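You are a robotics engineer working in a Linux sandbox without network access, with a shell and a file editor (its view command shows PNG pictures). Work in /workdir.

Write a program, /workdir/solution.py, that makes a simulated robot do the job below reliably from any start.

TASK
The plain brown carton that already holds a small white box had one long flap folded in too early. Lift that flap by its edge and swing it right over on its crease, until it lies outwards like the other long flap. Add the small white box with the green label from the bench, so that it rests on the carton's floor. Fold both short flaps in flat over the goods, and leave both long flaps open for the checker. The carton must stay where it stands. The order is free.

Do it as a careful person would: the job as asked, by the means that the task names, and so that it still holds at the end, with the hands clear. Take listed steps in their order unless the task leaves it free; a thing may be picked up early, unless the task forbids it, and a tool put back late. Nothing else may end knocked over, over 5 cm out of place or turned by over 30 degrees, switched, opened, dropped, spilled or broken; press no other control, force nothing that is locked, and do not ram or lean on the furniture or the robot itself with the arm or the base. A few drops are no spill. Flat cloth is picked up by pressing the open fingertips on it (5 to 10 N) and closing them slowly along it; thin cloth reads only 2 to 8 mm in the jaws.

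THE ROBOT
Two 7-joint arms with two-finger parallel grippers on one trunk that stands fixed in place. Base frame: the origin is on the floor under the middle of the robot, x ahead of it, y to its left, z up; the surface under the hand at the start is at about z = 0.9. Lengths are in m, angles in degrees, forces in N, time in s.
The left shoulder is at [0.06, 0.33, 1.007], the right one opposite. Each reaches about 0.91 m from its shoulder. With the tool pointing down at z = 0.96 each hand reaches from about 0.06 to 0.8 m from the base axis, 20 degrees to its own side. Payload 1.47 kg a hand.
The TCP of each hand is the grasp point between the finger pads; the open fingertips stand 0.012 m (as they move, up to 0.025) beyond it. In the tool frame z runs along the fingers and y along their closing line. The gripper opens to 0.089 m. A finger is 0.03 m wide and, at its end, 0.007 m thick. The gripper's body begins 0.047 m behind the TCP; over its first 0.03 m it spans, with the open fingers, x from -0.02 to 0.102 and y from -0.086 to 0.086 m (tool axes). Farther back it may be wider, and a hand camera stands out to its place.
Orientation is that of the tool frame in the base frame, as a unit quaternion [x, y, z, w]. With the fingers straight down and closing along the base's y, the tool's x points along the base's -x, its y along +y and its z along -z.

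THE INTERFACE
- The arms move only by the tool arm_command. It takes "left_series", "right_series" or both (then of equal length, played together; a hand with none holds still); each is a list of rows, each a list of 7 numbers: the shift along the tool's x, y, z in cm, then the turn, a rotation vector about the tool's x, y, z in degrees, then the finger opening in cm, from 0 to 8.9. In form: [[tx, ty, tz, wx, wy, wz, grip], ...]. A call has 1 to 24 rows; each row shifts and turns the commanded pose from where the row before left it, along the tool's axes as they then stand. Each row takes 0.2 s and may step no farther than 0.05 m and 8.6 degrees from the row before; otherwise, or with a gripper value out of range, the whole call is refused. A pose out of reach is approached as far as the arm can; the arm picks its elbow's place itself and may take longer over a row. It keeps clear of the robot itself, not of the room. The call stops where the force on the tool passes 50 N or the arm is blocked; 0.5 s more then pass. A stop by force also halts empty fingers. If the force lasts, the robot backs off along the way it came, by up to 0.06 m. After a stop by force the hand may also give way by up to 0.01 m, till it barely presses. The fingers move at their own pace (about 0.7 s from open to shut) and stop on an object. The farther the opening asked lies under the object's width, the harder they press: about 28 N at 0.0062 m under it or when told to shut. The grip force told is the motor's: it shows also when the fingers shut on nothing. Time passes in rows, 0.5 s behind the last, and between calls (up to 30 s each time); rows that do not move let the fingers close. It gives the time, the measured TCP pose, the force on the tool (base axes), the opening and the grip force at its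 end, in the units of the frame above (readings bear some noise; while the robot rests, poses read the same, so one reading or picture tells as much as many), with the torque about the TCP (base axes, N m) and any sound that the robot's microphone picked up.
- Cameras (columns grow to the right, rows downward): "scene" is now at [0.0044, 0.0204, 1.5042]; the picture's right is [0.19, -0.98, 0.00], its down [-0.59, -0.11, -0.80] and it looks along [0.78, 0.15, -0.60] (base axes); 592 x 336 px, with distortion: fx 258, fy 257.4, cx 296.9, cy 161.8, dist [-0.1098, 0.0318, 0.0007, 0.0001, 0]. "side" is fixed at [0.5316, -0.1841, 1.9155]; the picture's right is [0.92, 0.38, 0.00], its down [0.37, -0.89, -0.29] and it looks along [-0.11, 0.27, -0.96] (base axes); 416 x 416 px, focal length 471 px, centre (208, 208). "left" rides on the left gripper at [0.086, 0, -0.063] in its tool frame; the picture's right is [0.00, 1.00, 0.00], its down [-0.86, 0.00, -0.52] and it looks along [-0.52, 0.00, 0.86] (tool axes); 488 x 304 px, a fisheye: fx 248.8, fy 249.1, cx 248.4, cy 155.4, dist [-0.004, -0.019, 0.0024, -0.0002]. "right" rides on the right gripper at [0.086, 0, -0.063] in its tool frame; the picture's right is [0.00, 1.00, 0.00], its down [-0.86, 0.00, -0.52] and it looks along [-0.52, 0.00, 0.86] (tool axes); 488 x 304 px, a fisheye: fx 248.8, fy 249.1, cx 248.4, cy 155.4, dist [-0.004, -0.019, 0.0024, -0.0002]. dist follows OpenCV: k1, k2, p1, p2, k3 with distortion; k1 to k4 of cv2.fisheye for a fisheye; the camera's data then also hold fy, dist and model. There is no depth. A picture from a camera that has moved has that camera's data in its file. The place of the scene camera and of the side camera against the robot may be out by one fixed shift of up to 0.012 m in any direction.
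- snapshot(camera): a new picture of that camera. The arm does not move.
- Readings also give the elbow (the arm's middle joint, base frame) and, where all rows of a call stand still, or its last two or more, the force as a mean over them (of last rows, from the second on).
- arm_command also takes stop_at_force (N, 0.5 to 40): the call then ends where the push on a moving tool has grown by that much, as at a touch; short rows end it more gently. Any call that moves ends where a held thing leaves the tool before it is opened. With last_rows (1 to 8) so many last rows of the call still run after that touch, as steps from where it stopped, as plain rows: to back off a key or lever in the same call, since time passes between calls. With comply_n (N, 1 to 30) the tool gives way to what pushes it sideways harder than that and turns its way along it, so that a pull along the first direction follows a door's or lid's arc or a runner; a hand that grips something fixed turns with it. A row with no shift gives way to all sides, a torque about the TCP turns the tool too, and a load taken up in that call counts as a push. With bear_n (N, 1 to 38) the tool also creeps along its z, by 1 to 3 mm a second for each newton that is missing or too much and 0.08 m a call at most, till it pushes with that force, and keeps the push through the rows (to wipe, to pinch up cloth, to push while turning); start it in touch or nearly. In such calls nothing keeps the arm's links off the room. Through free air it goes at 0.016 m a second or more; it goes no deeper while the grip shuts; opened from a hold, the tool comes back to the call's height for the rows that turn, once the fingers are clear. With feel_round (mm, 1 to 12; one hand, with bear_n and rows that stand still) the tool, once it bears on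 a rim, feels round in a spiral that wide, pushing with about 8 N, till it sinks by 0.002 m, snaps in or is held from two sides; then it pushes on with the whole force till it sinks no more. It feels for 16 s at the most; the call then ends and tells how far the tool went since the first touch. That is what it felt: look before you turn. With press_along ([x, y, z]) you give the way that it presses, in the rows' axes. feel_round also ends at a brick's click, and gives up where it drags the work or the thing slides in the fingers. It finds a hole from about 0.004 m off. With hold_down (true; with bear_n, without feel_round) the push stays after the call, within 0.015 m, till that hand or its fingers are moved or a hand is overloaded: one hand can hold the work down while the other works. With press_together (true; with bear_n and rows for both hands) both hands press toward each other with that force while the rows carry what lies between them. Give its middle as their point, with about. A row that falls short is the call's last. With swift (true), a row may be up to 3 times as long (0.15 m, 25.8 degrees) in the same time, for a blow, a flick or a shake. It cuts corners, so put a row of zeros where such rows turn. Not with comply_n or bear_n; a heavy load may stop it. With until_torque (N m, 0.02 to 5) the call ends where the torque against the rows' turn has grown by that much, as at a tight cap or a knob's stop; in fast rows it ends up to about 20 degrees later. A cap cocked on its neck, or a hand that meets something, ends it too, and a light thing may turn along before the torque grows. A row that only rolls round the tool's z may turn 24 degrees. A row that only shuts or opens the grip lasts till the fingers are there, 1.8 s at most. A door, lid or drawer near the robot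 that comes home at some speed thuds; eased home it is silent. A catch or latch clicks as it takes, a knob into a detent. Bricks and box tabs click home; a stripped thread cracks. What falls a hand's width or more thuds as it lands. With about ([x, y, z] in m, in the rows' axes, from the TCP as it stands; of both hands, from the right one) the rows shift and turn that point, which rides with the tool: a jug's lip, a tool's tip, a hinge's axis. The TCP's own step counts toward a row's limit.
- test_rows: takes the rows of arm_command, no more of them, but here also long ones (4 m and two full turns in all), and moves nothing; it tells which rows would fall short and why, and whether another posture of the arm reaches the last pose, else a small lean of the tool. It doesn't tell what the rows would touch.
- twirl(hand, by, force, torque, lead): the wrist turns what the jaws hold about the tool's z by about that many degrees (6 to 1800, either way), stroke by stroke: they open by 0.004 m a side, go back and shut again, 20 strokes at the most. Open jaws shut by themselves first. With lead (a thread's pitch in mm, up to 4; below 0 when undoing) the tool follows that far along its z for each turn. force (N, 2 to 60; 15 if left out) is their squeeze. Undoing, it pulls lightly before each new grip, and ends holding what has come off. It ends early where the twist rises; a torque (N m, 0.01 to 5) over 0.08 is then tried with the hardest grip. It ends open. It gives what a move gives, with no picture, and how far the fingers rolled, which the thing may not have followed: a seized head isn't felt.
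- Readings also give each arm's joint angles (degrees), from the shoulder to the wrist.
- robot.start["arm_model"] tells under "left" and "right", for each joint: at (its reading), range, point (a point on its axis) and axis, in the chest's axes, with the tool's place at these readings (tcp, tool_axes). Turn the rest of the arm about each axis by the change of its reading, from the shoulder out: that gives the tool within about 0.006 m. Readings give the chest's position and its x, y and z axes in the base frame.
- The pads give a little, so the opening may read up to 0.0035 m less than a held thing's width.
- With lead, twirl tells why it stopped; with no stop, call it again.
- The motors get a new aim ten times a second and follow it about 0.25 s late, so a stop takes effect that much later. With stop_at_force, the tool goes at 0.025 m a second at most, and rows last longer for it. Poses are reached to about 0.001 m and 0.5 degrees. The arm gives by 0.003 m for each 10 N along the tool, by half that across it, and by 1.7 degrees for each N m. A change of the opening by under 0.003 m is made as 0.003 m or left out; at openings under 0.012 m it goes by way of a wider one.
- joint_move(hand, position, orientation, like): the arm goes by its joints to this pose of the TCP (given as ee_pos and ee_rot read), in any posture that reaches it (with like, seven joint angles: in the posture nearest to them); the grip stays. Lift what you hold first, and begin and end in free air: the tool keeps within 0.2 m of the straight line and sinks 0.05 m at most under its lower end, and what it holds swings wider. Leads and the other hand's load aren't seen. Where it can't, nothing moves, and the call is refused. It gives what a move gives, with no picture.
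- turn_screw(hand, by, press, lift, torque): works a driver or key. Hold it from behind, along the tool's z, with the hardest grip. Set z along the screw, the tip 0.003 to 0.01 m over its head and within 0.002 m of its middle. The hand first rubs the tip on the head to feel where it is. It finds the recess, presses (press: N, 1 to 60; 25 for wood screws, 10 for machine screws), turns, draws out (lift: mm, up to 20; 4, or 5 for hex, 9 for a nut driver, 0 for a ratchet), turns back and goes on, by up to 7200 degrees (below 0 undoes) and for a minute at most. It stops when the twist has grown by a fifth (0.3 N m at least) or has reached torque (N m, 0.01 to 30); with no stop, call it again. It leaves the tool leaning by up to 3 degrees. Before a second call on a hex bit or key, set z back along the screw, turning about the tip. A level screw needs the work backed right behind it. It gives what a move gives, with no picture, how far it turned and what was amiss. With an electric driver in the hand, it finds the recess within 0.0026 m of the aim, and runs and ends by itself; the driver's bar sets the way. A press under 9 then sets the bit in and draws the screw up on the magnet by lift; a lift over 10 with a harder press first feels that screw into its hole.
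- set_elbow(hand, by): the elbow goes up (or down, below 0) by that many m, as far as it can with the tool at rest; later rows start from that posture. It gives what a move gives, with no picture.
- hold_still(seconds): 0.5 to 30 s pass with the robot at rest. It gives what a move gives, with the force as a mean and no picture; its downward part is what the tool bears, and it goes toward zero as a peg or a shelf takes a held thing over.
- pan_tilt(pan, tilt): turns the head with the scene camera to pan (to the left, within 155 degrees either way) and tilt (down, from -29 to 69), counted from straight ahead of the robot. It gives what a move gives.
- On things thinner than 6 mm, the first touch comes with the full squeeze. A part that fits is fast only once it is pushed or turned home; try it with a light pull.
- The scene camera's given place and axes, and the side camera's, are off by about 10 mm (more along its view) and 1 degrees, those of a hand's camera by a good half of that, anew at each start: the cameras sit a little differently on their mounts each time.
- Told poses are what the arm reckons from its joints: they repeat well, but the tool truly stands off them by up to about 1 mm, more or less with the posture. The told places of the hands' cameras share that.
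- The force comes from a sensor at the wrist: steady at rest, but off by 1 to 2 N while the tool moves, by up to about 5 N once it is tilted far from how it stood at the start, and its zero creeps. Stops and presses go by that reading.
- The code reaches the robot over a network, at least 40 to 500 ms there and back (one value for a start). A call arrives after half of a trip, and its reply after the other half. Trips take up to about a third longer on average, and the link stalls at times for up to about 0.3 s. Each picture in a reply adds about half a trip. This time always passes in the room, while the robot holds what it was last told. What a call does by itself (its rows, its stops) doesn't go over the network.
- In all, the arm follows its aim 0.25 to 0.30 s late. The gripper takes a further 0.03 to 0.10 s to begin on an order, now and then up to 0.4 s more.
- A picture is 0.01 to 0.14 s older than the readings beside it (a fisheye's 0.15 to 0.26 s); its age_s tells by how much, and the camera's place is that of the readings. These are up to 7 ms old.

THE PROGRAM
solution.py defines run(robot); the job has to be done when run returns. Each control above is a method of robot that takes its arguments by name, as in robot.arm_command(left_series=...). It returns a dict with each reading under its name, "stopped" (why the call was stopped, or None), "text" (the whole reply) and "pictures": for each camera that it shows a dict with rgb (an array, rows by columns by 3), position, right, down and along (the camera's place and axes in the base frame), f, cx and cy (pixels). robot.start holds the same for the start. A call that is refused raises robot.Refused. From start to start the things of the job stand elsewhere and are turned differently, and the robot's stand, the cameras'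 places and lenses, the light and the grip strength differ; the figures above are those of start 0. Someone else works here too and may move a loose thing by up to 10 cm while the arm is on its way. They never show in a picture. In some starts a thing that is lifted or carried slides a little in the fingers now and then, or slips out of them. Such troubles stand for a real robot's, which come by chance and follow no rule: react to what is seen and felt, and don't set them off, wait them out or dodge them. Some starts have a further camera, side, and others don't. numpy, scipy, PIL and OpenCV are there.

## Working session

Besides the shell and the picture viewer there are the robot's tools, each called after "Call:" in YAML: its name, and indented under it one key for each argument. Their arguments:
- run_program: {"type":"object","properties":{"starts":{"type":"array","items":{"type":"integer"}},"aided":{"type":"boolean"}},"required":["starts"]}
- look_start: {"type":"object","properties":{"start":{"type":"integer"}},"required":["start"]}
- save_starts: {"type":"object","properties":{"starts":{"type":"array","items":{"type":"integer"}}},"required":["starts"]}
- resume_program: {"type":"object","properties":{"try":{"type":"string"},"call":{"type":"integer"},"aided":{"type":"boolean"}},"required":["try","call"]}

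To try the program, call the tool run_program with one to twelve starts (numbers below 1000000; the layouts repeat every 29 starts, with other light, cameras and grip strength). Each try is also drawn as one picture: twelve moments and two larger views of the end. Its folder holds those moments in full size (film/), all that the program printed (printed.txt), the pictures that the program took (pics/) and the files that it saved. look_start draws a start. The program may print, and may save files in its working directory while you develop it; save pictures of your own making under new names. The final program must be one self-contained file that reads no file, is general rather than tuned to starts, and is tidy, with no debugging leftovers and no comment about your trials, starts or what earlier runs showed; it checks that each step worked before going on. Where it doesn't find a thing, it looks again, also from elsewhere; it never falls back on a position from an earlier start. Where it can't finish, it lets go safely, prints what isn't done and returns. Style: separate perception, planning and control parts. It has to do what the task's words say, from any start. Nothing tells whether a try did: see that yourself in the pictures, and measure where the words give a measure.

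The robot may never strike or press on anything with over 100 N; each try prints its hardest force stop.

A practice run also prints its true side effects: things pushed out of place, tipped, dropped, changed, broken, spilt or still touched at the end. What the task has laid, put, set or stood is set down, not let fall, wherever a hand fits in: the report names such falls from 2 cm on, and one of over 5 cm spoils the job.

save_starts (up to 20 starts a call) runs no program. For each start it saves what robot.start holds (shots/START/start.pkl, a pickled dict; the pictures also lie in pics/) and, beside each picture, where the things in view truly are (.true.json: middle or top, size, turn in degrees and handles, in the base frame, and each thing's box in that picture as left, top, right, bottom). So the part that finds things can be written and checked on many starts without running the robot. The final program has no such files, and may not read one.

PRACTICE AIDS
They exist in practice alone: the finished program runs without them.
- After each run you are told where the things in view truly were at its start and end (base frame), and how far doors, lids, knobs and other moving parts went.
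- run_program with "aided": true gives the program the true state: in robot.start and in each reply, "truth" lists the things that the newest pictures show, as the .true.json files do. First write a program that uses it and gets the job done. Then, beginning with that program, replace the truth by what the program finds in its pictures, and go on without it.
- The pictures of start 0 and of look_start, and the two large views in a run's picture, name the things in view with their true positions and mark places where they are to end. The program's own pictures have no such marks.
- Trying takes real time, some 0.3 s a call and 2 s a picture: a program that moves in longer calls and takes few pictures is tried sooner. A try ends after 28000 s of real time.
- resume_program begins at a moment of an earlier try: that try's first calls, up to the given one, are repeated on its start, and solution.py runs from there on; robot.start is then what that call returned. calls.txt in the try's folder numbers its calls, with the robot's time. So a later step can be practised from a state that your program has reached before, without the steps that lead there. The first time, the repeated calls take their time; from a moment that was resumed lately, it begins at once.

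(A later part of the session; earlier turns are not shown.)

```bash
cd /workdir && cat src/c_find.py
```

```text
WIDE_SEARCH = (0.025, 0.02, 0.015, 0.01, 0.007, 0.005, 0.003, 0.003)
NEAR_SEARCH = (0.008, 0.005, 0.003, 0.003)
SURE, LIKELY, POSSIBLE = 0.8, 0.6, 0.3      # levels of support


def grid(xs, ys, step, z=0.0):
    """Points on a level rectangle."""
    x, y = np.meshgrid(np.arange(xs[0], xs[1], step), np.arange(ys[0], ys[1], step), indexing="ij")
    return np.stack([x, y, np.full_like(x, z)], -1)


def distinct(scored, count, apart):
    """The best things of a list of (score, thing), each more than apart from the better ones."""
    kept = []
    for _, thing in sorted(scored, key=lambda pair: -pair[0]):
        if len(kept) < count and all(norm(thing.place - other.place) > apart for other in kept):
            kept.append(thing)
    return kept


def carton_outline(view, carton, screens=()):
    return Outline.of(view, [carton.flap(name) for name in FLAPS], carton.walls() + list(screens), hinged=True)


def carton_support(views, carton, screens=()):
    """From 0 to 1, how well the views bear the carton out."""
    support = np.concatenate([carton_outline(view, carton, screens).support() for view in views])
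    return support.sum() / max(len(support), 40)


def fit_carton(carton, views, searches, calibrate=False, screens=()):
    def unpack(values):
        return Carton(np.array([values[0], values[1], BENCH_Z]), values[2], dict(zip(FLAPS, values[3:])))

    def shape(values):
        moved = unpack(values)
        return [moved.flap(name) for name in FLAPS], dict(screens=moved.walls() + list(screens), hinged=True)

    start = np.array([*carton.place[:2], carton.yaw] + [carton.angles[name] for name in FLAPS])
    return unpack(fit_edges(shape, start, [0.02, 0.02, 5, 4, 4, 4, 4], views, searches, calibrate))


def read_flaps(carton, views, screens=()):
    """The carton with each flap at the angle whose edges the views show best."""
    for name in FLAPS:
        others = [carton.flap(other) for other in FLAPS if other != name] + carton.walls() + list(screens)

        def merit(angle):
            flap = replace(carton, angles={name: angle}).flap(name)
            return sum(np.sum(Outline.of(view, [flap], others, 0.012, hinged=True).support(0.002) - 0.45)
                       for view in views)

        best = max([carton.angles[name], *np.arange(0, 191, 3.0)], key=merit)
        carton = replace(carton, angles={**carton.angles, name: best})
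    return carton


def find_carton(views, angle_sets):
    """Searches the bench for a carton whose flaps stand about as in one of angle_sets."""
    places = grid((0.3, 0.85), (-0.55, 0.55), 0.012).reshape(-1, 3)
    scored = []
    for yaw, angles in product(np.arange(-42, 43, 7.0), angle_sets):
        carton = Carton(BENCH_Z * UP, yaw, angles)
        flaps = [carton.flap(name) for name in FLAPS]
        spots = np.vstack([flap.to_base([(0, s * 0.7 * flap.half[1], 0) for s in (-1, 0, 1)]) for flap in flaps])
        brown = sum(view.shows("card", places[:, None] + spots).mean(1) for view in views)
        likely = np.argsort(-brown)[:200]
        scores = brown[likely] * sum(view.sweep(flaps, places[likely], 0.03) for view in views)
        scored += [(scores[k], replace(carton, place=carton.place + places[likely[k]]))
                   for k in np.argsort(-scores)[:3]]
    mounts, results = views[0].mounts, []
    before = dict(mounts)
    for guess in distinct(scored, 4, 0.02):
        carton = fit_carton(guess, views, WIDE_SEARCH, calibrate=True)
        results.append((carton_support(views, carton), carton))
        mounts.update(before)
    return max(results, key=lambda pair: pair[0])


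# How far a box may lie from a guess: shifts along its own axes, then turns about them (radians)
STANDING = np.array([0.02, 0.02, 0.001, 1e-4, 1e-4, 0.2])
HELD = np.array([0.015, 0.002, 0.015, 0.02, 0.3, 0.02])
LOOSE = np.array([0.015, 0.015, 0.015, 0.3, 0.3, 0.3])
ROUNDING = 0.0005                           # its rounded edges make a box look this much smaller all round


def nudged(box, by):
    return box.shifted(box.axes @ by[:3]).turned(Rotation.from_rotvec(by[3:]).as_matrix())


def box_support(views, box, screens=()):
    """From 0 to 1, how well the views bear out a white box: its outline and its colour."""
    edges, white = [], []
    skin = box.grown(-0.006).surface(0.012)
    for view in views:
        outline = Outline.of(view, [box], screens, 0.005)
        beyond = box.to_base(outline.local * (1 + 0.006 / box.half))
        edges.append(outline.support() * (1 - 0.4 * view.shows("white", beyond)))
        white.append(view.shows("white", skin[view.sees(skin, screens)]))
    edges, white = np.concatenate(edges), np.concatenate(white)
    return edges.sum() / max(len(edges), 30) * min(1.0, white.sum() / max(len(white), 1) / 0.85)


def fit_box(guess, views, screens, freedom):
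    """The box near a guess that the views show: its support, and the box."""
    shown = guess.grown(-ROUNDING)
    nudge = fit_edges(lambda values: ([nudged(shown, values)], dict(screens=screens, spacing=0.005)),
                      np.zeros(6), freedom, views, (0.012,) + NEAR_SEARCH)
    return box_support(views, nudged(shown, nudge), screens), nudged(guess, nudge * (freedom > 0.001))


def track_box(known, views, screens, freedom):
    """Like fit_box, but where the fit is poor it starts again from all round the known pose."""
    best = fit_box(known, views, screens, freedom)
    if best[0] > SURE:
        return best
    guesses = [nudged(known, sign * step) for step in np.diag(freedom)[freedom > 0.01] for sign in (-1, -0.5, 0.5, 1)]
    return max([best] + [fit_box(guess, views, screens, freedom) for guess in guesses], key=lambda pair: pair[0])


def find_boxes(views, places, sizes, screens):
    """Searches for white boxes that stand on places: (support, box) for each, the best first."""
    found = []
    for size in sizes:
        top = places + (size[2] - 0.01) * UP
        likely = places[sum(view.sees(top, screens) * (view.shows("white", top) - 0.4) for view in views) > 0.3]
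        scored = []
        for yaw in np.arange(0, 180, 12.0) if len(likely) else ():
            box = standing_box(0, 0, 0, yaw, size)
            spots = likely[:, None] + box.grown(-0.01).corners()
            scores = sum(view.sweep([box], likely, 0.02) * view.shows("white", spots).mean(1) for view in views)
            scored += [(scores[k], box.shifted(likely[k])) for k in np.argsort(-scores)[:25]]
        guesses = distinct(scored, 3, 0.01) + distinct(scored, 5, 0.06)[1:]
        found += [fit_box(guess, views, screens, STANDING) for guess in guesses]
    return sorted(found, key=lambda pair: -pair[0])


class Bench:
    """The bench top and the things on it, the carton and the box left out.

    Space counts as taken unless some view shows bare wood through it.
    """
    CELL = 0.006

    def __init__(self, views, carton, box=None):
        self.floor = grid((0.1, 0.9), (-0.7, 0.8), self.CELL, BENCH_Z)
        screens = carton.blocks()
        seen = np.array([view.sees(self.floor, screens) for view in views])
        wood = np.sum(seen & [view.shows("wood", self.floor) > 0.9 for view in views], axis=0)
        labels = ndimage.label(ndimage.binary_opening((wood >= 2) & (wood >= 0.7 * seen.sum(0)), iterations=3))[0]
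        surest = np.argwhere((labels > 0) & (np.bincount(labels.ravel())[labels] > 300))
        top = np.zeros(labels.shape, np.uint8)
        cv2.fillConvexPoly(top, cv2.convexHull(surest[:, ::-1].astype(np.int32)), 1)
        self.inland = self.CELL * ndimage.distance_transform_edt(top)

        behind_edge = np.logical_or.accumulate(self.inland > 0.015, axis=0)
        feet = behind_edge & (wood == 0) & seen.any(0) & ~carton.contains(self.floor, 0.015)
        feet = ndimage.binary_dilation(ndimage.binary_opening(feet), iterations=2)
        taken = np.repeat(feet[..., None], 45, axis=2)
        points = self.floor[0, 0] + self.CELL * np.argwhere(taken)
        left = np.flatnonzero(~carton.contains(points, 0.015) & (box is None or box.distance(points) > 0.015))
        for view in views:
            clear = view.shows("wood", points[left]) > 0.9
            if box is not None:
                eye = view.camera().place
                clear |= (box.hides(eye, eye + 9 * (points[left] - eye)) & ~box.hides(eye, points[left])
                          & (view.shows("white", points[left]) > 0.1))
            clear[clear] = view.sees(points[left[clear]], screens)
            left = left[~clear]
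        taken[taken] = np.isin(np.arange(len(points)), left)
        borne = ndimage.maximum_filter1d(taken, 7, axis=2, mode="constant", cval=True, origin=3)
        self.gaps = self.CELL * ndimage.distance_transform_edt(~(taken & np.logical_and.accumulate(borne, axis=2)))

    def distance(self, points):
        """From the nearest thing on the bench."""
        cells = np.moveaxis((points - self.floor[0, 0]) / self.CELL, -1, 0)
        return ndimage.map_coordinates(self.gaps, cells, order=1, cval=1.0) - self.CELL / 2
```

```bash
cd /workdir && cat src/d_plan.py
```

```text
# ----------------------------------------------------------------------------- planning

ARM_LENGTH = 0.64                           # from the shoulder to the wrist, a little short of stretched
LEAST_GAP = 0.003
CONTACT = 0.058                             # how far from its crease a flap is touched
STAND_OFFS = (0.12, 0.05, 0.0)              # where the hand stops to look on its way down to the box
ENTRY = RIM + 0.02                          # how high the box passes into the carton
RELAY_COST = 12.0


@dataclass
class Surroundings:
    blocks: list
    bench: Bench = None

    def gap(self, points):
        """The least distance from anything, for each set of points (any shape by n by 3)."""
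        gaps = points[..., 2] - BENCH_Z
        for thing in self.blocks + [self.bench] * (self.bench is not None):
            gaps = np.minimum(gaps, thing.distance(points))
        return gaps.min(-1)


def tightness(gap, wanted):
    """The cost of passing something by less than the wanted gap."""
    return np.where(gap < LEAST_GAP, 1e6, 10 * np.maximum(0, 1 - gap / wanted) ** 2)


def nearest_first(place):
    return sorted(SHOULDERS, key=lambda side: norm(place - SHOULDERS[side]))


def bearing(side, place):
    return heading(place - SHOULDERS[side])


def twist(side, tool):
    """The hand's turn against its arm, from 0 to 360. The wrist can't pass from the one to the other."""
    return (heading(-tool.axes[:, 0]) - bearing(side, tool.place)) % 360


def within_length(side, tool):
    x, y, z = tool.to_local(SHOULDERS[side]) - WRIST
    return np.hypot(np.hypot(x, y) - 0.076, z) < ARM_LENGTH


def in_reach(side, *tools):
    return all(within_length(side, tool) and 20 <= twist(side, tool) <= 340 for tool in tools)


def survey_pose(side):
    """From here the hand's camera overlooks its half of the bench, and the arm hides little from the head."""
    sign = np.sign(SHOULDERS[side][1])
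    return Pose(np.array([0.38, sign * 0.27, 1.27]), tool_axes(sign * 15, 15))


def rest_pose(side):
    """Out of the other arm's way."""
    sign = np.sign(SHOULDERS[side][1])
    return Pose(np.array([0.3, sign * 0.46, 1.27]), tool_axes(sign * 90, 0))


def viewpoints(side, target, height):
    """Two poses side by side, from which the hand's camera looks down on target."""
    yaw = bearing(side, target) + 180
    poses = []
    for sideways in (-0.06, 0.06):
        tool = Pose(np.array([*target[:2], BENCH_Z + height]), tool_axes(yaw, 30))
        tool = tool.shifted(tool.axes @ (-0.086, sideways, 0.063))
        while not within_length(side, tool):
            tool = tool.shifted(turn("z", yaw) @ (0.01, 0, 0))
        poses.append(tool)
    return poses


def glide(side, start, end, via=()):
    """Poses on straight lines from start to end; the hand turns the way round that the wrist can follow."""
    corners = np.array([start.place, *via, end.place])
    gone = np.concatenate([[0], np.cumsum(norm(np.diff(corners, axis=0)) + 1e-6)])
    yaws = [bearing(side, tool.place) + twist(side, tool) for tool in (start, end)]
    tilts = Slerp([0, 1], Rotation.from_matrix([turn("z", -yaw) @ tool.axes for yaw, tool in zip(yaws, (start, end))]))
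    shares = np.linspace(0, 1, 2 + int(max(gone[-1] / 0.025, abs(yaws[1] - yaws[0]) / 7)))
    return [Pose(np.array([np.interp(share * gone[-1], gone, column) for column in corners.T]),
                 turn("z", np.interp(share, (0, 1), yaws)) @ tilts(share).as_matrix()) for share in shares]


def plan_heights(side, line, shape, surroundings, room):
    """Raises and lowers the poses of line so that shape (points in the tool frame) passes everything.

    The path keeps room where it can, and otherwise stays low. Gives its cost and its poses.
    """
    first, last = line[0].place[2], line[-1].place[2]
    heights = np.union1d(np.arange(BENCH_Z + 0.03, 1.32, 0.012), [first, last])
    order = np.arange(len(heights))
    totals, entries = np.where(heights == first, 0.0, np.inf), []
    for tool in line:
        lifts = (heights - tool.place[2])[:, None] * UP
        tolls = 0.1 + (heights - BENCH_Z) + tightness(surroundings.gap(tool.to_base(shape) + lifts[:, None]), room)
        tolls += [0 if within_length(side, tool.shifted(lift)) else 1e6 for lift in lifts]
        tolls[totals == 0] = 0.1
        climbed = np.cumsum(tolls)
        options = totals + np.abs(climbed[:, None] - climbed) + tolls[np.minimum(order[:, None], order)]
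        entries.append(options.argmin(1))
        totals = options.min(1)
    level = np.searchsorted(heights, last)
    cost, path = totals[level], []
    for tool, entry in zip(line[::-1], entries[::-1]):
        path += [tool.shifted((heights[k] - tool.place[2]) * UP) for k in dict.fromkeys((level, entry[level]))]
        level = entry[level]
    return cost, path[::-1]


def plan_travel(side, start, end, opening, surroundings):
    """The empty hand's way from start to end."""
    line, shape = glide(side, start, end), hand_points(opening)
    gaps = surroundings.gap(np.array([tool.to_base(shape) for tool in line]))
    if gaps.min() >= min(0.03, gaps[0], gaps[-1]) and all(within_length(side, tool) for tool in line[1:]):
        return line
    return plan_heights(side, line, shape, surroundings, 0.04)[1]


@dataclass
class Stroke:
    """A push on a flap with the shut fingers."""
    side: str
    entry: Pose
    swing: list
    end: Pose


def plan_stroke(carton, name, target, others):
    """The fingertips come in behind the flap's edge and swing it to the target angle. None if no hand can."""
    now, flat = carton.angles[name], carton.flap_frame(name, 0)
    way = np.sign(target - now)

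    def touch(axes, along, angle, gap=0.0):
        frame = carton.flap_frame(name, angle)
        point = frame.to_base((CONTACT, along, -way * (CARD / 2 + gap)))
        corner = np.clip(4 * way * frame.axes[:, 2] @ axes[:, :2], -1, 1) * (0.015, 0.007)
        return Pose(point - axes @ (*corner, fingertip_reach(0.0)), axes)

    for yaw, along, lean, side in product((180, 90, -90, 0), (0, 0.04, -0.04), (0, 20, 45), nearest_first(flat.place)):
        axes = tool_axes(carton.yaw + yaw, lean)
        inwards, _, upwards = -axes[:, 2] @ flat.axes
        first = way * max(way * now, way * np.degrees(np.arctan2(upwards, inwards)))
        overhang = np.radians(abs(first - now))
        if FLAP_LENGTH * np.cos(overhang) < CONTACT + 0.005:
            continue
        ready = touch(axes, along, first, FLAP_LENGTH * np.sin(overhang) + 0.015)
        arc = [touch(axes, along, angle) for angle in np.arange(first, target - 10 * way, 7 * way)]
        stroke = Stroke(side, ready.backed(0.05), [ready] + arc + [touch(axes, along, target - 10 * way)],
                        touch(axes, along, target))
        hand = np.array([tool.to_base(hand_points(0.0)) for tool in [stroke.entry, *stroke.swing, stroke.end]])
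        if (in_reach(side, stroke.entry, *stroke.swing, stroke.end) and others.gap(hand).min() > 0.008
                and carton.flap(name).distance(hand[:2]).min() > 0.005):
            return stroke
    return None


@dataclass(eq=False)
class Grip:
    held: Block                             # the box in the tool frame
    width: float                            # the opening at which the fingers meet it
    opening: float                          # the opening on the way down
    cost: float
    square: bool                            # whether the pads lie flat on the box's sides

    def tool_at(self, box):
        return box.carry(self.held.relative(Pose(np.zeros(3), np.eye(3))))


@lru_cache
def grips(half):
    """Ways to take a box across its y, the plainest first: upright, in the middle and deep."""
    options = []
    for lean, roll, slide, depth, spare in product((0, -12, 12, -24, 24, -36, 36), (0, -12, 12, -24, 24),
                                                   (0, -0.012, 0.012, -0.024, 0.024), (0.026, 0.018, 0.01),
                                                   (0.024, 0.013)):
        axes = tool_axes(0, lean, roll)
        upper = 1 if axes[2, 1] > 0 else -1
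        width = (2 * half[1] + depth * abs(axes[2, 1])) / np.cos(np.radians(roll))
        tips = (slide, upper * half[1], half[2]) + axes @ (0, -upper * width / 2, depth)
        held = Pose(tips, axes).backed(fingertip_reach(width)).relative(Block(np.zeros(3), np.eye(3), np.array(half)))
        cost = abs(lean) / 12 + abs(roll) / 6 + abs(slide) / 0.008 + (0.026 - depth) / 0.004 + (0.024 - spare) / 0.008
        options.append(Grip(held, width, round(min(WIDEST, width + spare), 3), cost, roll == 0 and depth > 0.015))
    return sorted(options, key=lambda grip: grip.cost)


def release_opening(width):
    return round(min(WIDEST, width + 0.007), 3)


class Packing:
    """Where on the carton's floor the box can be set down."""

    def __init__(self, carton, surroundings, half):
        self.carton, self.surroundings, self.known = carton, surroundings, {}
        floor = carton.pose.to_base(grid((-0.006, 0.007), (-0.09, 0.09), 0.003, CARD).reshape(-1, 3))
        self.spots = []
        for yaw in np.arange(0, 360, 7.5):
            box = standing_box(0, 0, 0, carton.yaw + yaw, 2 * np.array(half))
            waist = replace(box, half=box.half * (1, 1, 1e-3)).surface(0.012)
            gaps = surroundings.gap(floor[:, None] + waist)
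            if gaps.max() > 0.005:
                self.spots.append((box, floor[gaps > 0.005], gaps[gaps > 0.005]))

    def best(self, side, grip):
        """The cost of setting the box down with this grip, and the box as it then stands."""
        best = (np.inf, None)
        for box, places, box_gaps in self.spots:
            tool = grip.tool_at(box)
            able = np.array([in_reach(side, tool.shifted(place + ENTRY * UP)) for place in places])
            if able.any():
                hand = tool.to_base(hand_points(release_opening(grip.width)))
                gaps = self.surroundings.gap(places[able, None] + hand[hand[:, 2] < 0.2])
                costs = tightness(gaps, 0.009) + tightness(box_gaps[able], 0.012)
                if costs.min() < min(best[0], 1e6):
                    best = (costs.min(), box.shifted(places[able][costs.argmin()]))
        return best

    def cost(self, side, grip):
        key = (side, *grip.held.place)
            self.known[key] = self.best(side, grip)[0] if grip.square else np.inf

    def easiest(self, options):
        """The cost, side and grip with which the box goes in best, if it can be taken as wished."""
        best = (np.inf, None, None)
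        for grip, side in product(options, SHOULDERS):
            if grip.cost < best[0] and grip.cost + self.cost(side, grip) < best[0]:
                best = (grip.cost + self.cost(side, grip), side, grip)
        return best


@dataclass
class Move:
    side: str
    grip: Grip
    box: Block                              # turned by half a turn if the grip is meant that way round
    relay: Block = None                     # where on the bench it goes, if it can't go straight into the carton


def both_ways(box):
    return box, box.turned(turn("z", 180))


def can_take(side, grip, box):
    return in_reach(side, grip.tool_at(box), grip.tool_at(box).backed(STAND_OFFS[0]))


def laden_points(grip):
    return np.vstack([hand_points(round(grip.width, 3)), grip.held.surface(0.012)])


def plan_carry(side, grip, start, spot, carton, surroundings):
    """The laden hand's way to just above spot: straight, or in over the near long flap. None if there is none."""
    end = grip.tool_at(spot).shifted(0.015 * UP)
    routes = [()]
    if carton.contains(spot.place) != carton.contains(start.place):
        inner = spot.place if carton.contains(spot.place) else start.place
        routes.append([carton.pose.to_base((-0.19, carton.pose.to_local(inner)[1], 0.1))])
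    cost, path = min((plan_heights(side, glide(side, start, end, via), laden_points(grip), surroundings, 0.015)
                      for via in routes), key=lambda plan: plan[0])
    return path if cost < 1e6 else None


def relay_spots(box, side, grip, surroundings):
    """Roomy places on the bench at which the box can be taken with this side and grip, the nearest first."""
    bench = surroundings.bench
    places = bench.floor[::4, ::4][bench.inland[::4, ::4] > 0.08]
    roomy = [thing.distance(places[:, None] + np.outer((0.03, 0.07, 0.11, 0.15), UP)).min(1) > 0.11
             for thing in surroundings.blocks + [bench]]
    spots = [standing_box(*place, heading(box.axes[:, 0]), 2 * box.half) for place in places[np.all(roomy, axis=0)]]
    return sorted((spot for spot in spots if any(can_take(side, grip, way) for way in both_ways(spot))),
                  key=lambda spot: norm(spot.place - box.place))


def plan_move(box, packing, surroundings, spurned):
    """The best way to take the box, into the carton or else to a better place on the bench.

    spurned lists poses of the hand that met something. None if there is no way.
    """
    options = grips(tuple(box.half))
    least, last_side, last_grip = packing.easiest(options)
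    if last_grip is None:
        return None
    best, best_cost, spots = None, 1e3, None
    for grip, (turned, way), side in product(options, enumerate(both_ways(box)), nearest_first(box.place)):
        if grip.cost >= best_cost:
            break
        tool = grip.tool_at(way)
        if not can_take(side, grip, way) or any(
                norm(tool.place - bad.place) < 0.01 and tool.angle_to(bad) < 15 for bad in spurned):
            continue
        hand = np.array([tool.backed(by).to_base(hand_points(grip.opening)) for by in (0, 0.02, 0.04, 0.07, 0.11)])
        cost = grip.cost + tightness(surroundings.gap(hand).min(), 0.015) + abs(twist(side, tool) - 180) / 180
        if cost >= best_cost:
            continue
        if cost + packing.cost(side, grip) < min(best_cost, cost + least + RELAY_COST):
            best, best_cost = Move(side, grip, way), cost + packing.cost(side, grip)
        elif cost + least + RELAY_COST < best_cost:
            spots = spots or relay_spots(box, last_side, last_grip, surroundings)
            near = [both_ways(spot)[turned] for spot in spots if can_take(side, grip, both_ways(spot)[turned])]
            for spot in near[:6:2]:
                if plan_carry(side, grip, tool.shifted(0.008 * UP), spot, packing.carton, surroundings):
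                    best, best_cost = Move(side, grip, way, spot), cost + least + RELAY_COST
                    break
    return best
```

```bash
cd /workdir && cat src/e_control.py src/f_job.py dev/wrap.py
```

```text
# ----------------------------------------------------------------------------- control

class Rig:
    """The robot's arms, head and cameras."""

    def __init__(self, robot):
        self.robot, self.readings = robot, robot.start
        self.openings = {side: min(WIDEST, self.width(side)) for side in SHOULDERS}
        self.mounts = {name: np.zeros(6) for name in MOUNT_SPREAD}

    def tool(self, side):
        return Pose(np.array(self.readings[side + "_ee_pos"]),
                    Rotation.from_quat(self.readings[side + "_ee_rot"]).as_matrix())

    def width(self, side):
        return self.readings[side + "_width"]

    def command(self, side, moves, **options):
        rows = [[float(value) for value in (*move, 100 * self.openings[side])] for move in moves]
        self.readings = self.robot.arm_command(**{side + "_series": rows}, **options)

    def follow(self, side, path, step=0.035, **options):
        """Moves the hand through the poses of path, and tells whether it got to the last one unhindered."""
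        poses = [self.tool(side)]
        for goal in path:
            start = poses[-1]
            spin = Rotation.from_matrix(start.axes.T @ goal.axes).as_rotvec()
            count = int(max(norm(goal.place - start.place) / step, start.angle_to(goal) / 7.5)) + 1
            poses += [start.shifted(share * (goal.place - start.place)).turned(Rotation.from_rotvec(share * spin).as_matrix())
                      for share in np.arange(1, count + 1) / count]
        for first in range(1, len(poses), 24):
            part = [self.tool(side)] + poses[first:first + 24]
            steps = [before.relative(after) for before, after in zip(part, part[1:])]
            self.command(side, [(*100 * step.place, *Rotation.from_matrix(step.axes).as_rotvec(degrees=True))
                                for step in steps], **options)
            tool = self.tool(side)
            if self.readings["stopped"] or norm(tool.place - part[-1].place) > 0.008 or tool.angle_to(part[-1]) > 4:
                return False
        return True

    def feel(self, side, goal, step=0.004):
        """Moves slowly to goal and stops at a touch; tells whether it got there untouched."""
        return self.follow(side, [goal], step, stop_at_force=4.5)

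    def set_opening(self, side, opening):
        if abs(opening - self.openings[side]) > 0.001:
            self.openings[side] = opening
            self.command(side, [np.zeros(6)])

    def unwind(self, side):
        """Turns the hand away from the nearer end of its last joint's range."""
        model = self.robot.start["arm_model"][side]
        way = -np.sign(model["at"][6] * np.dot(model["axis"][6], model["tool_axes"][2]))
        self.command(side, [(0, 0, 0, 0, 0, 8 * way)] * 3)

    def aim_head(self, pan, tilt):
        self.readings = self.robot.pan_tilt(pan=pan, tilt=tilt)

    def hiding_blocks(self, camera):
        """The parts of the robot that may stand in a camera's way."""
        blocks = []
        for side, shoulder in SHOULDERS.items():
            tool = self.tool(side)
            if side == camera:
                blocks += [tool.carry(block).grown(0.004) for block in finger_blocks(self.width(side))]
            else:
                joints = [shoulder, np.array(self.readings[side + "_elbow"]), tool.to_base(WRIST), tool.place]
                blocks += [Block.beam(start, end, 0.06, 0.06) for start, end in zip(joints, joints[1:])]
        return blocks

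    def look(self, *cameras):
        self.readings = self.robot.hold_still(seconds=0.5)
        return [View(camera, self.robot.snapshot(camera=camera)["pictures"][camera], self.mounts,
                     self.hiding_blocks(camera)) for camera in cameras]


# ----------------------------------------------------------------------------- the job

HEAD_AIMS = ((8, 45), (35, 50), (-25, 50))
FLAP_SETS = (dict(front=180, back=20, left=125, right=125), dict(front=20, back=180, left=125, right=125))


class Setback(Exception):
    """A step that didn't work."""


class Job:
    def __init__(self, robot):
        self.rig = Rig(robot)
        self.carton = self.goods = self.box = self.bench = None
        self.views = []                     # those that show the carton as it now stands
        self.holder = None                  # the side that has the box in its fingers
        self.spurned = []

    # Moving about and looking

    def fixed_blocks(self):
        return (self.carton.blocks() if self.carton else []) + [self.goods] * (self.goods is not None)

    def surroundings(self):
        return Surroundings(self.fixed_blocks(), self.bench)

    def travel(self, side, goal):
        """Takes the empty hand to goal."""
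        around = Surroundings(self.fixed_blocks() + [self.box] * (self.box is not None), self.bench)
        tool = self.rig.tool(side)
        if norm(tool.place - goal.place) > 0.002 or tool.angle_to(goal) > 1:
            if not self.rig.follow(side, plan_travel(side, tool, goal, self.rig.openings[side], around)[1:]):
                raise Setback(f"the {side} hand was held up on its way")

    def make_room_for(self, side):
        other = "left" if side == "right" else "right"
        self.travel(other, rest_pose(other))

    def park(self):
        """Both hands go up and to their own sides, the one that is farther over first."""
        for side in sorted(SHOULDERS, key=lambda side: self.rig.tool(side).place[1] * SHOULDERS[side][1]):
            self.travel(side, survey_pose(side))

    def survey(self, aim=HEAD_AIMS[0]):
        self.park()
        self.rig.aim_head(*aim)
        return self.rig.look("scene", "left", "right")

    def look_down_on(self, target, height, side=None):
        side = side or nearest_first(target)[0]
        self.make_room_for(side)
        views = []
        for pose in viewpoints(side, target, height):
            self.travel(side, pose)
            views += self.rig.look(side)
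        return views

    # The carton

    def find_carton(self):
        """Finds the carton, and from it how the cameras sit on their mounts."""
        for side in SHOULDERS:
            self.rig.unwind(side)
        for aim in HEAD_AIMS:
            views = self.survey(aim)
            support, carton = find_carton(views, FLAP_SETS)
            if support < POSSIBLE:
                continue
            for side in nearest_first(carton.place)[::-1]:
                views += self.look_down_on(carton.place, 0.42, side)
            carton = fit_carton(carton, views, WIDE_SEARCH, calibrate=True)
            if carton_support(views, carton) > LIKELY:
                self.carton, self.views, self.bench = carton, views, Bench(views, carton)
                return
        raise Setback("the carton wasn't found")

    def check_carton(self):
        """Looks at the carton anew, from above and from the sides."""
        views = self.look_down_on(self.carton.place, 0.42) + self.survey()
        carton = fit_carton(read_flaps(self.carton, views), views, NEAR_SEARCH)
        if carton_support(views, carton) < LIKELY:
            raise Setback("the carton doesn't look as it should")
        self.carton, self.views = carton, views

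    def swing(self, name, target):
        """Swings one flap on its crease, with the shut fingers behind its edge."""
        others = [self.carton.flap(other) for other in FLAPS if other != name] + self.carton.walls()
        things = [block for block in (self.goods, self.box) if block is not None]
        stroke = plan_stroke(self.carton, name, target, Surroundings(others + things, self.bench))
        if stroke is None:
            raise Setback(f"no hand gets at the {name} flap")
        side = stroke.side
        self.make_room_for(side)
        self.rig.set_opening(side, 0.0)
        self.travel(side, stroke.entry)
        if self.rig.feel(side, stroke.swing[0]) and self.rig.follow(side, stroke.swing[1:], 0.01):
            self.rig.feel(side, stroke.end, 0.0015)
            self.carton = replace(self.carton, angles={**self.carton.angles, name: target})
        self.rig.follow(side, [self.rig.tool(side).backed(0.04)], 0.015)

    def set_flaps(self, names, angle, tolerance):
        """Swings those of the flaps that don't lie at angle, until pictures show that they do."""
        for attempt in range(4):
            wrong = [name for name in names if abs(self.carton.angles[name] - angle) > tolerance]
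            if not wrong:
                return
            if attempt < 3:
                for name in wrong:
                    self.swing(name, angle)
                self.check_carton()
        raise Setback(f"the {' and '.join(wrong)} flap won't lie as it should")

    def open_long_flaps(self):
        self.set_flaps(LONG_FLAPS, 180.5, 12)

    def fold_short_flaps(self):
        self.set_flaps(SHORT_FLAPS, 1.5, 5)

    def find_goods(self):
        floor = self.carton.pose.to_base(grid((-0.05, 0.05), (-0.09, 0.09), 0.008, CARD).reshape(-1, 3))
        views = self.views
        for side in nearest_first(self.carton.place):
            found = find_boxes(views, floor, [GOODS_SIZE], self.carton.blocks())
            if found and found[0][0] > LIKELY:
                self.goods = found[0][1]
                return
            views = self.look_down_on(self.carton.place, 0.34, side)
        raise Setback("the box that the carton should hold wasn't found")

    # The box

    def resting_places(self, middle, radius):
        """Where a box may stand: on the bench, on the carton's floor or on the goods."""
        places = grid(middle[0] + np.array([-radius, radius]), middle[1] + np.array([-radius, radius]),
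                      0.008, BENCH_Z).reshape(-1, 3)
        places[self.carton.contains(places), 2] += CARD
        places[self.goods.distance(places + 0.01 * UP) < 0, 2] += 2 * self.goods.half[2]
        return places

    def inspect(self, place):
        """Looks closely round a place. If the box shows there, notes it and what stands round it."""
        views = self.look_down_on(place, 0.33)
        screens = self.fixed_blocks()
        found = find_boxes(views, self.resting_places(place, 0.15), BOX_STANCES, screens)
        if found and found[0][0] < SURE:
            tilted = max((track_box(box, views, screens, LOOSE) for _, box in found[:3]), key=lambda pair: pair[0])
            found = [tilted] if tilted[0] > found[0][0] + 0.1 else found
        if not found or found[0][0] < LIKELY:
            return False
        self.box = found[0][1]
        self.bench = Bench(self.views + views, self.carton, self.box)
        return True

    def seek_box(self):
        """Looks where the box was last seen, then all over the bench, then from elsewhere."""
        if self.box is not None and self.inspect(self.box.place):
            return
        for aim in HEAD_AIMS:
            views = self.views if self.box is None and aim == HEAD_AIMS[0] else self.survey(aim)
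            places = grid((0.15, 0.75), (-0.6, 0.7), 0.01, BENCH_Z).reshape(-1, 3)
            found = find_boxes(views, places[~self.carton.contains(places)], BOX_STANCES, self.fixed_blocks())
            if any(self.inspect(box.place) for box in distinct([pair for pair in found if pair[0] > POSSIBLE], 3, 0.1)):
                return
        if not any(self.inspect(np.array([x, y, BENCH_Z])) for x, y in product((0.35, 0.55), (0.4, 0.15, -0.1, -0.35))):
            raise Setback("the box to add wasn't found")

    def box_is_packed(self):
        lowest = np.sort(self.box.corners()[:, 2])[:4]
        return self.carton.contains(self.box.corners()).all() and np.all(lowest < BENCH_Z + CARD + 0.006)

    def take_box(self, move):
        """Goes down to the box in stages, making sure at each that it is still there, and grips it."""
        side, grip, box = move.side, move.grip, move.box
        self.make_room_for(side)
        self.rig.set_opening(side, grip.opening)
        self.travel(side, grip.tool_at(box).backed(STAND_OFFS[0]))
        for stand_off in STAND_OFFS:
            goal = grip.tool_at(box).backed(stand_off)
            untouched = stand_off == STAND_OFFS[0] or self.rig.feel(side, goal)
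            support, seen = track_box(box, self.rig.look(side), self.fixed_blocks(), STANDING)
            moved = support < LIKELY or norm(seen.place - box.place) > 0.008 or seen.angle_to(box) > 6
            if moved or not untouched:
                self.spurned += [] if moved else [grip.tool_at(move.box)]
                self.rig.follow(side, [goal.backed(STAND_OFFS[0] - stand_off)], 0.015)
                raise Setback("the box was moved" if moved else "the hand met something beside the box")
            box = seen
        self.holder = side
        self.rig.set_opening(side, 2 * box.half[1] - 0.012)
        self.rig.follow(side, [self.rig.tool(side).shifted(0.012 * UP)], 0.006)
        return replace(grip, held=goal.relative(box))

    def check_hold(self, grip):
        """The grip as it is now: the box may have slid in the fingers."""
        side = self.holder
        views, tool = self.rig.look(side), self.rig.tool(side)
        self.box = tool.carry(grip.held)
        if not 2 * self.box.half[1] - 0.006 < self.rig.width(side) < grip.width + 0.008:
            raise Setback("the box isn't held")
        support, box = track_box(self.box, views, [], HELD if grip.square else LOOSE)
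        return replace(grip, held=tool.relative(box)) if support > LIKELY else grip

    def put_box(self, grip, packing, relay):
        """Carries the box to the carton, or to the relay's spot, and lowers it till it rests."""
        side = self.holder
        for _ in range(6):
            grip, tool = self.check_hold(grip), self.rig.tool(side)
            spot = packing.best(side, grip)[1] if relay is None else relay
            path = spot and plan_carry(side, grip, tool, spot, self.carton, self.surroundings())
            if not path:
                raise Setback("there is no way for the box as it is held")
            above = next(index for index, pose in enumerate(path) if norm((pose.place - path[-1].place)[:2]) < 0.001)
            if norm((tool.place - path[-1].place)[:2]) > 0.02 or tool.angle_to(path[-1]) > 20:
                self.rig.follow(side, path[1:above + 1], 0.025)
                continue
            if self.rig.follow(side, path[1:], 0.005, stop_at_force=4.5):
                self.rig.feel(side, path[-1].shifted(-0.023 * UP), 0.0015)
            grip = self.check_hold(grip)
            self.box = self.rig.tool(side).carry(grip.held)
            if self.box.corners()[:, 2].min() < spot.place[2] - spot.half[2] + 0.006:
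                return
            self.rig.follow(side, [self.rig.tool(side).shifted(0.02 * UP)], 0.01)
        raise Setback("the box can't be set down")

    def let_go(self):
        """Lowers a held box till it is borne, opens the fingers and lifts them clear."""
        side, self.holder = self.holder, None
        if side is None:
            return
        tool = self.rig.tool(side)
        drop = self.box.corners()[:, 2].min() - BENCH_Z
        if self.rig.width(side) > self.rig.openings[side] + 0.005 and drop > CARD + 0.006:
            self.rig.feel(side, tool.shifted(-(drop + 0.005) * UP), 0.002)
        self.rig.set_opening(side, release_opening(self.rig.width(side) + 0.001))
        tool = self.rig.tool(side)
        out = np.cross(tool.axes[:, 1], np.cross(UP, tool.axes[:, 1]))
        self.rig.follow(side, [tool.shifted(0.05 * out)], 0.005, stop_at_force=8)

    def add_box(self):
        self.find_goods()
        for _ in range(10):
            self.seek_box()
            if self.box_is_packed():
                return
            packing = Packing(self.carton, self.surroundings(), self.box.half)
            move = plan_move(self.box, packing, self.surroundings(), self.spurned)
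            if move is None:
                raise Setback("no hand gets at the box")
            try:
                self.put_box(self.take_box(move), packing, move.relay)
            except Setback as setback:
                print(f"Trying again: {setback}.")
            self.let_go()
        raise Setback("the box won't go in")


def run(robot):
    job = Job(robot)
    steps = [("finding the carton", job.find_carton), ("opening the long flap", job.open_long_flaps),
             ("adding the box", job.add_box), ("folding in the short flaps", job.fold_short_flaps)]
    try:
        while steps:
            steps[0][1]()
            steps.pop(0)
        print("Done.")
    except (Setback, robot.Refused) as setback:
        print(f"Not done: {', '.join(name for name, _ in steps)} ({setback}).")
        job.let_go()
        job.park()


# ============ DEV WRAPPER ============
import pickle as _pk, time as _time, sys as _sys, traceback as _tb
_run = run
_OUT = None
def _say(*a):
    _OUT.write(' '.join(str(x) for x in a) + '\n'); _OUT.flush()
class _Rec:
    def __init__(s, robot):
        s._r = robot; s.start = robot.start; s.Refused = robot.Refused; s.log = [('start', None, robot.start)]; s.truth = {}; s.t = 0; s.note(robot.start)
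    def note(s, rep):
        for t in rep.get('truth') or []: s.truth[t['name']] = t
        s.t = rep.get('t', s.t)
    def __getattr__(s, name):
        f = getattr(s._r, name)
        def call(**kw):
            rep = f(**kw); s.log.append((name, kw, rep)); s.note(rep)
            if name == 'arm_command':
                side = 'left' if 'left_series' in kw else 'right'
                snd = [l for l in rep['text'].split('\n') if 'sound' in l.lower() or 'heard' in l.lower()]
                if rep['stopped'] or snd: _say('      #%d STOP' % (len(s.log) - 1), side, (rep['stopped'] or '')[:70], rep[side + '_ee_pos'], rep[side + '_force'], rep[side + '_width'], snd)
            return rep
        return call
def _d(x):
    if isinstance(x, Block):
        return 'Box(%s y%.0f tilt%.0f h%.0f)' % (x.place.round(4).tolist(), heading(x.axes[:, 0]), np.degrees(np.arccos(min(1, abs(x.axes[2, 2])))), x.half[2] * 2000)
    if isinstance(x, Pose): return 'P(%s y%.0f z%s)' % (x.place.round(3).tolist(), heading(-x.axes[:, 0]), x.axes[:, 2].round(2).tolist())
    if isinstance(x, Carton): return 'Carton(%s %.1f %s)' % (x.place[:2].round(4).tolist(), x.yaw, [round(float(v), 1) for v in x.angles.values()])
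    if isinstance(x, Grip): return 'Grip(%s z%s o%.3f c%.1f)' % (x.held.place.round(4).tolist(), x.held.axes[2].round(2).tolist(), x.opening, x.cost)
    if isinstance(x, Move): return 'Move(%s %s %s relay=%s)' % (x.side, _d(x.grip), _d(x.grip.tool_at(x.box)), _d(x.relay))
    if isinstance(x, Stroke): return 'Stroke(%s %s)' % (x.side, _d(x.entry))
    if isinstance(x, (tuple, list)): return '[' + ', '.join(_d(v) for v in x[:3]) + ('..%d' % len(x) if len(x) > 3 else '') + ']'
    if isinstance(x, (float, np.floating)): return '%.3f' % x
    if isinstance(x, np.ndarray): return str(x.round(3).tolist())
    return str(x) if isinstance(x, (str, bool, int, type(None), np.bool_)) else type(x).__name__
def _trace(rec):
    G = globals(); depth = [0]
    def wrap(owner, name, args=False, result=True):
        f = owner[name] if isinstance(owner, dict) else getattr(owner, name)
        def g(*a, **k):
            t = _time.process_time()
            if args: _say('  ' * depth[0] + '#%d t%.0f > %s' % (len(rec.log) - 1, rec.t, name), *[_d(x) for x in a[1:]])
            depth[0] += 1
            try: r = f(*a, **k)
            except Setback as e:
                _say('  ' * depth[0] + '!! %s: %s' % (name, e)); raise
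            finally: depth[0] -= 1
            if result and not (name == 'follow' and r):
                extra = ''
                if name in ('track_box', 'find_boxes', 'check_hold') and 'box of cable clips' in rec.truth:
                    t_ = rec.truth['box of cable clips']; extra = '  TRUE %s y%s tilt%s' % (t_['centre'], t_['yaw'], t_['tilt'])
                if name == 'follow': extra = _d(a[0].tool(a[1])) + ' wanted ' + _d(a[2][-1])
                _say('  ' * depth[0] + '#%d %s -> %s (%.1fs)%s' % (len(rec.log) - 1, name, _d(r), _time.process_time() - t, extra))
            return r
        if isinstance(owner, dict): owner[name] = g
        else: setattr(owner, name, g)
    for n in ('find_carton', 'carton_support', 'find_boxes', 'track_box', 'plan_move', 'plan_stroke', 'plan_carry', 'read_flaps'): wrap(G, n)
    fc = G['fit_carton']
    def fc2(c, v, *a, **k):
        r = fc(c, v, *a, **k)
        if len(v) > 3: _say('  ' * depth[0] + 'fit_carton', _d(r))
        return r
    G['fit_carton'] = fc2
    for n in ('swing', 'inspect', 'take_box', 'put_box', 'let_go', 'check_carton', 'seek_box'): wrap(Job, n, True, False)
    wrap(Job, 'check_hold'); wrap(Rig, 'follow')
def run(robot, save=True):
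    global _OUT
    _OUT = open('out.txt', 'w') if save else _sys.stdout
    rec = _Rec(robot); _trace(rec)
    try: _run(rec)
    except Exception:
        _say(_tb.format_exc()); raise
    finally:
        _say('end t', rec.t, 'calls', len(rec.log), 'cpu %.0f' % _time.process_time())
        if save: _pk.dump(rec.log, open('log.pkl', 'wb'))
```

```bash
cd /workdir && ls runs; cut -c1-230 runs/008_start10/out.txt | head -70
```

```text
003_start0
004_start0
005_start0
006_start1
006_start10
006_start15
006_start2
006_start22
006_start27
006_start3
006_start4
006_start5
006_start6
006_start7
006_start9
007_start0
008_start0
008_start10
008_start22
008_start4
008_start5
008_start9
  #9 carton_support -> 0.908 (0.0s)
  #9 carton_support -> 0.643 (0.0s)
  #9 carton_support -> 0.433 (0.0s)
  #9 carton_support -> 0.327 (0.0s)
#9 find_carton -> [0.908, Carton([0.5297, -0.0842] 0.3 [180.9, 21.4, 124.3, 125.0])] (2.5s)
fit_carton Carton([0.5304, -0.0799] 0.1 [181.0, 21.2, 124.8, 125.1])
#23 carton_support -> 0.932 (0.0s)
#23 t38 > swing back 180.500
  #23 plan_stroke -> Stroke(right P([0.474, -0.08, 1.056] y-180 z[0.71, 0.0, -0.71])) (0.0s)
#30 t56 > check_carton
  #43 read_flaps -> Carton([0.5304, -0.0799] 0.1 [181.0, 180.5, 124.8, 125.1]) (3.7s)
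  fit_carton Carton([0.5306, -0.0799] 0.1 [181.2, 180.7, 124.9, 125.2])
  #43 carton_support -> 0.915 (0.0s)
#43 find_boxes -> [[0.847, Box([0.5311, -0.1394, 0.934] y91 tilt0 h60)], [0.846, Box([0.5311, -0.1394, 0.934] y91 tilt0 h60)], [0.843, Box([0.5312, -0.1394, 0.934] y91 tilt0 h60)]] (0.6s)  TRUE [0.47, 0.481, 0.925] y91.0 tilt0
#43 t74 > seek_box
  #43 find_boxes -> [[0.875, Box([0.4692, 0.4797, 0.925] y93 tilt0 h50)], [0.875, Box([0.4692, 0.4797, 0.925] y93 tilt0 h50)], [0.875, Box([0.4692, 0.4797, 0.925] y94 tilt0 h50)]..21] (5.1s)  TRUE [0.47, 0.481, 0.925] y91.0 tilt0
  #43 t74 > inspect [0.469, 0.48, 0.925]
    #51 find_boxes -> [[0.900, Box([0.4695, 0.4808, 0.925] y91 tilt0 h50)], [0.900, Box([0.4695, 0.4808, 0.925] y91 tilt0 h50)], [0.509, Box([0.462, 0.4849, 0.9325] y91 tilt0 h65)]..9] (0.7s)  TRUE [0.47, 0.481, 0.925] y91.0 tilt0
  #51 plan_carry -> [P([0.468, 0.49, 0.943] y-89 z[0.21, -0.2, -0.96]), P([0.448, 0.488, 0.943] y-89 z[0.21, -0.2, -0.96]), P([0.448, 0.488, 0.95] y-89 z[0.21, -0.2, -0.96])..6] (0.1s)
  #51 plan_carry -> [P([0.469, 0.487, 0.944] y-89 z[0.22, -0.39, -0.89]), P([0.469, 0.487, 0.951] y-89 z[0.22, -0.39, -0.89]), P([0.448, 0.485, 0.951] y-89 z[0.22, -0.39, -0.89])..6] (0.1s)
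  #51 plan_carry -> [P([0.468, 0.502, 0.943] y-89 z[0.21, -0.2, -0.96]), P([0.468, 0.502, 0.95] y-89 z[0.21, -0.2, -0.96]), P([0.448, 0.5, 0.95] y-89 z[0.21, -0.2, -0.96])..6] (0.1s)
#51 plan_move -> Move(left Grip([-0.0183, -0.002, 0.014] z[0.2, 0.21, -0.96] o0.089 c6.0) P([0.468, 0.502, 0.935] y-89 z[0.21, -0.2, -0.96]) relay=Box([0.388, 0.476, 0.925] y-89 tilt0 h50)) (11.5s)
#51 t98 > take_box Move(left Grip([-0.0183, -0.002, 0.014] z[0.2, 0.21, -0.96] o0.089 c6.0) P([0.468, 0.502, 0.935] y-89 z[0.21, -0.2, -0.96]) relay=Box([0.388, 0.476, 0.925] y-89 tilt0 h50))
  #54 track_box -> [0.919, Box([0.4693, 0.4812, 0.925] y-89 tilt0 h50)] (0.0s)  TRUE [0.47, 0.481, 0.925] y91.0 tilt0
  #57 track_box -> [0.843, Box([0.4699, 0.4805, 0.925] y-89 tilt0 h50)] (0.1s)  TRUE [0.47, 0.481, 0.925] y91.0 tilt0
  #60 track_box -> [0.555, Box([0.4712, 0.4652, 0.925] y-89 tilt0 h50)] (0.4s)  TRUE [0.47, 0.481, 0.925] y91.0 tilt0
  !! take_box: the box was moved
#61 t130 > let_go
#61 t130 > seek_box
  #61 t130 > inspect [0.47, 0.481, 0.925]
    #67 find_boxes -> [[0.921, Box([0.4695, 0.4809, 0.925] y91 tilt0 h50)], [0.920, Box([0.4695, 0.4809, 0.925] y91 tilt0 h50)], [0.593, Box([0.4622, 0.4807, 0.9325] y91 tilt0 h65)]..9] (0.7s)  TRUE [0.47, 0.481, 0.925] y91.0 tilt
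  #67 plan_carry -> [P([0.468, 0.49, 0.943] y-89 z[0.21, -0.2, -0.96]), P([0.448, 0.488, 0.943] y-89 z[0.21, -0.2, -0.96]), P([0.448, 0.488, 0.95] y-89 z[0.21, -0.2, -0.96])..6] (0.1s)
  #67 plan_carry -> [P([0.469, 0.487, 0.944] y-89 z[0.21, -0.39, -0.89]), P([0.469, 0.487, 0.951] y-89 z[0.21, -0.39, -0.89]), P([0.448, 0.485, 0.951] y-89 z[0.21, -0.39, -0.89])..6] (0.1s)
  #67 plan_carry -> [P([0.468, 0.502, 0.943] y-89 z[0.21, -0.2, -0.96]), P([0.468, 0.502, 0.95] y-89 z[0.21, -0.2, -0.96]), P([0.448, 0.5, 0.95] y-89 z[0.21, -0.2, -0.96])..6] (0.1s)
#67 plan_move -> Move(left Grip([-0.0183, -0.002, 0.014] z[0.2, 0.21, -0.96] o0.089 c6.0) P([0.468, 0.502, 0.935] y-89 z[0.21, -0.2, -0.96]) relay=Box([0.388, 0.476, 0.925] y-89 tilt0 h50)) (10.8s)
#67 t137 > take_box Move(left Grip([-0.0183, -0.002, 0.014] z[0.2, 0.21, -0.96] o0.089 c6.0) P([0.468, 0.502, 0.935] y-89 z[0.21, -0.2, -0.96]) relay=Box([0.388, 0.476, 0.925] y-89 tilt0 h50))
  #70 track_box -> [0.925, Box([0.4697, 0.481, 0.925] y-89 tilt0 h50)] (0.0s)  TRUE [0.47, 0.481, 0.925] y91.0 tilt0
  #73 track_box -> [0.814, Box([0.47, 0.4798, 0.925] y-89 tilt0 h50)] (0.1s)  TRUE [0.47, 0.481, 0.925] y91.0 tilt0
  #76 track_box -> [0.534, Box([0.4704, 0.4801, 0.925] y-88 tilt0 h50)] (0.4s)  TRUE [0.47, 0.481, 0.925] y91.0 tilt0
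  !! take_box: the box was moved
#77 t168 > let_go
#77 t168 > seek_box
  #77 t168 > inspect [0.47, 0.481, 0.925]
    #83 find_boxes -> [[0.895, Box([0.4693, 0.481, 0.925] y91 tilt0 h50)], [0.894, Box([0.4693, 0.481, 0.925] y91 tilt0 h50)], [0.894, Box([0.4693, 0.481, 0.925] y91 tilt0 h50)]..9] (0.5s)  TRUE [0.47, 0.481, 0.925] y91.0 tilt0
  #83 plan_carry -> [P([0.468, 0.49, 0.943] y-89 z[0.21, -0.2, -0.96]), P([0.448, 0.489, 0.943] y-89 z[0.21, -0.2, -0.96]), P([0.448, 0.489, 0.95] y-89 z[0.21, -0.2, -0.96])..6] (0.1s)
  #83 plan_carry -> [P([0.468, 0.487, 0.944] y-89 z[0.22, -0.39, -0.89]), P([0.468, 0.487, 0.951] y-89 z[0.22, -0.39, -0.89]), P([0.448, 0.486, 0.951] y-89 z[0.22, -0.39, -0.89])..6] (0.1s)
  #83 plan_carry -> [P([0.468, 0.502, 0.943] y-89 z[0.21, -0.2, -0.96]), P([0.468, 0.502, 0.95] y-89 z[0.21, -0.2, -0.96]), P([0.448, 0.501, 0.95] y-89 z[0.21, -0.2, -0.96])..6] (0.1s)
#83 plan_move -> Move(left Grip([-0.0183, -0.002, 0.014] z[0.2, 0.21, -0.96] o0.089 c6.0) P([0.468, 0.502, 0.935] y-89 z[0.21, -0.2, -0.96]) relay=Box([0.388, 0.476, 0.925] y-89 tilt0 h50)) (11.0s)
#83 t176 > take_box Move(left Grip([-0.0183, -0.002, 0.014] z[0.2, 0.21, -0.96] o0.089 c6.0) P([0.468, 0.502, 0.935] y-89 z[0.21, -0.2, -0.96]) relay=Box([0.388, 0.476, 0.925] y-89 tilt0 h50))
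  #86 track_box -> [0.929, Box([0.4691, 0.4809, 0.925] y-89 tilt0 h50)] (0.0s)  TRUE [0.47, 0.481, 0.925] y91.0 tilt0
  #89 track_box -> [0.821, Box([0.4697, 0.4802, 0.925] y-89 tilt0 h50)] (0.0s)  TRUE [0.47, 0.481, 0.925] y91.0 tilt0
  #92 track_box -> [0.501, Box([0.4706, 0.4802, 0.925] y-88 tilt0 h50)] (0.3s)  TRUE [0.47, 0.481, 0.925] y91.0 tilt0
  !! take_box: the box was moved
#93 t207 > let_go
#93 t207 > seek_box
  #93 t207 > inspect [0.469, 0.481, 0.925]
    #99 find_boxes -> [[0.877, Box([0.4696, 0.481, 0.925] y91 tilt0 h50)], [0.872, Box([0.4696, 0.481, 0.925] y91 tilt0 h50)], [0.502, Box([0.462, 0.4849, 0.9325] y91 tilt0 h65)]..9] (0.6s)  TRUE [0.47, 0.481, 0.925] y91.0 tilt0
  #99 plan_carry -> [P([0.468, 0.49, 0.943] y-89 z[0.21, -0.2, -0.96]), P([0.448, 0.489, 0.943] y-89 z[0.21, -0.2, -0.96]), P([0.448, 0.489, 0.95] y-89 z[0.21, -0.2, -0.96])..6] (0.1s)
  #99 plan_carry -> [P([0.469, 0.487, 0.944] y-89 z[0.22, -0.39, -0.89]), P([0.469, 0.487, 0.951] y-89 z[0.22, -0.39, -0.89]), P([0.448, 0.486, 0.951] y-89 z[0.22, -0.39, -0.89])..6] (0.1s)
  #99 plan_carry -> [P([0.468, 0.502, 0.943] y-89 z[0.21, -0.2, -0.96]), P([0.468, 0.502, 0.95] y-89 z[0.21, -0.2, -0.96]), P([0.448, 0.501, 0.95] y-89 z[0.21, -0.2, -0.96])..6] (0.1s)
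#99 plan_move -> Move(left Grip([-0.0183, -0.002, 0.014] z[0.2, 0.21, -0.96] o0.089 c6.0) P([0.468, 0.502, 0.935] y-89 z[0.21, -0.2, -0.96]) relay=Box([0.388, 0.476, 0.925] y-89 tilt0 h50)) (10.5s)
#99 t214 > take_box Move(left Grip([-0.0183, -0.002, 0.014] z[0.2, 0.21, -0.96] o0.089 c6.0) P([0.468, 0.502, 0.935] y-89 z[0.21, -0.2, -0.96]) relay=Box([0.388, 0.476, 0.925] y-89 tilt0 h50))
  #102 track_box -> [0.886, Box([0.4694, 0.4814, 0.925] y-89 tilt0 h50)] (0.0s)  TRUE [0.47, 0.481, 0.925] y91.0 tilt0
  #105 track_box -> [0.814, Box([0.47, 0.4798, 0.925] y-90 tilt0 h50)] (0.5s)  TRUE [0.47, 0.481, 0.925] y91.0 tilt0
  #108 track_box -> [0.538, Box([0.4705, 0.4808, 0.925] y-88 tilt0 h50)] (0.4s)  TRUE [0.47, 0.481, 0.925] y91.0 tilt0
  !! take_box: the box was moved
#109 t245 > let_go
#109 t245 > seek_box
  #109 t245 > inspect [0.47, 0.481, 0.925]
    #115 find_boxes -> [[0.861, Box([0.4697, 0.4811, 0.925] y91 tilt0 h50)], [0.854, Box([0.4697, 0.4811, 0.925] y91 tilt0 h50)], [0.528, Box([0.4621, 0.4851, 0.9325] y91 tilt0 h65)]..9] (0.7s)  TRUE [0.47, 0.481, 0.925] y91.0 til
```

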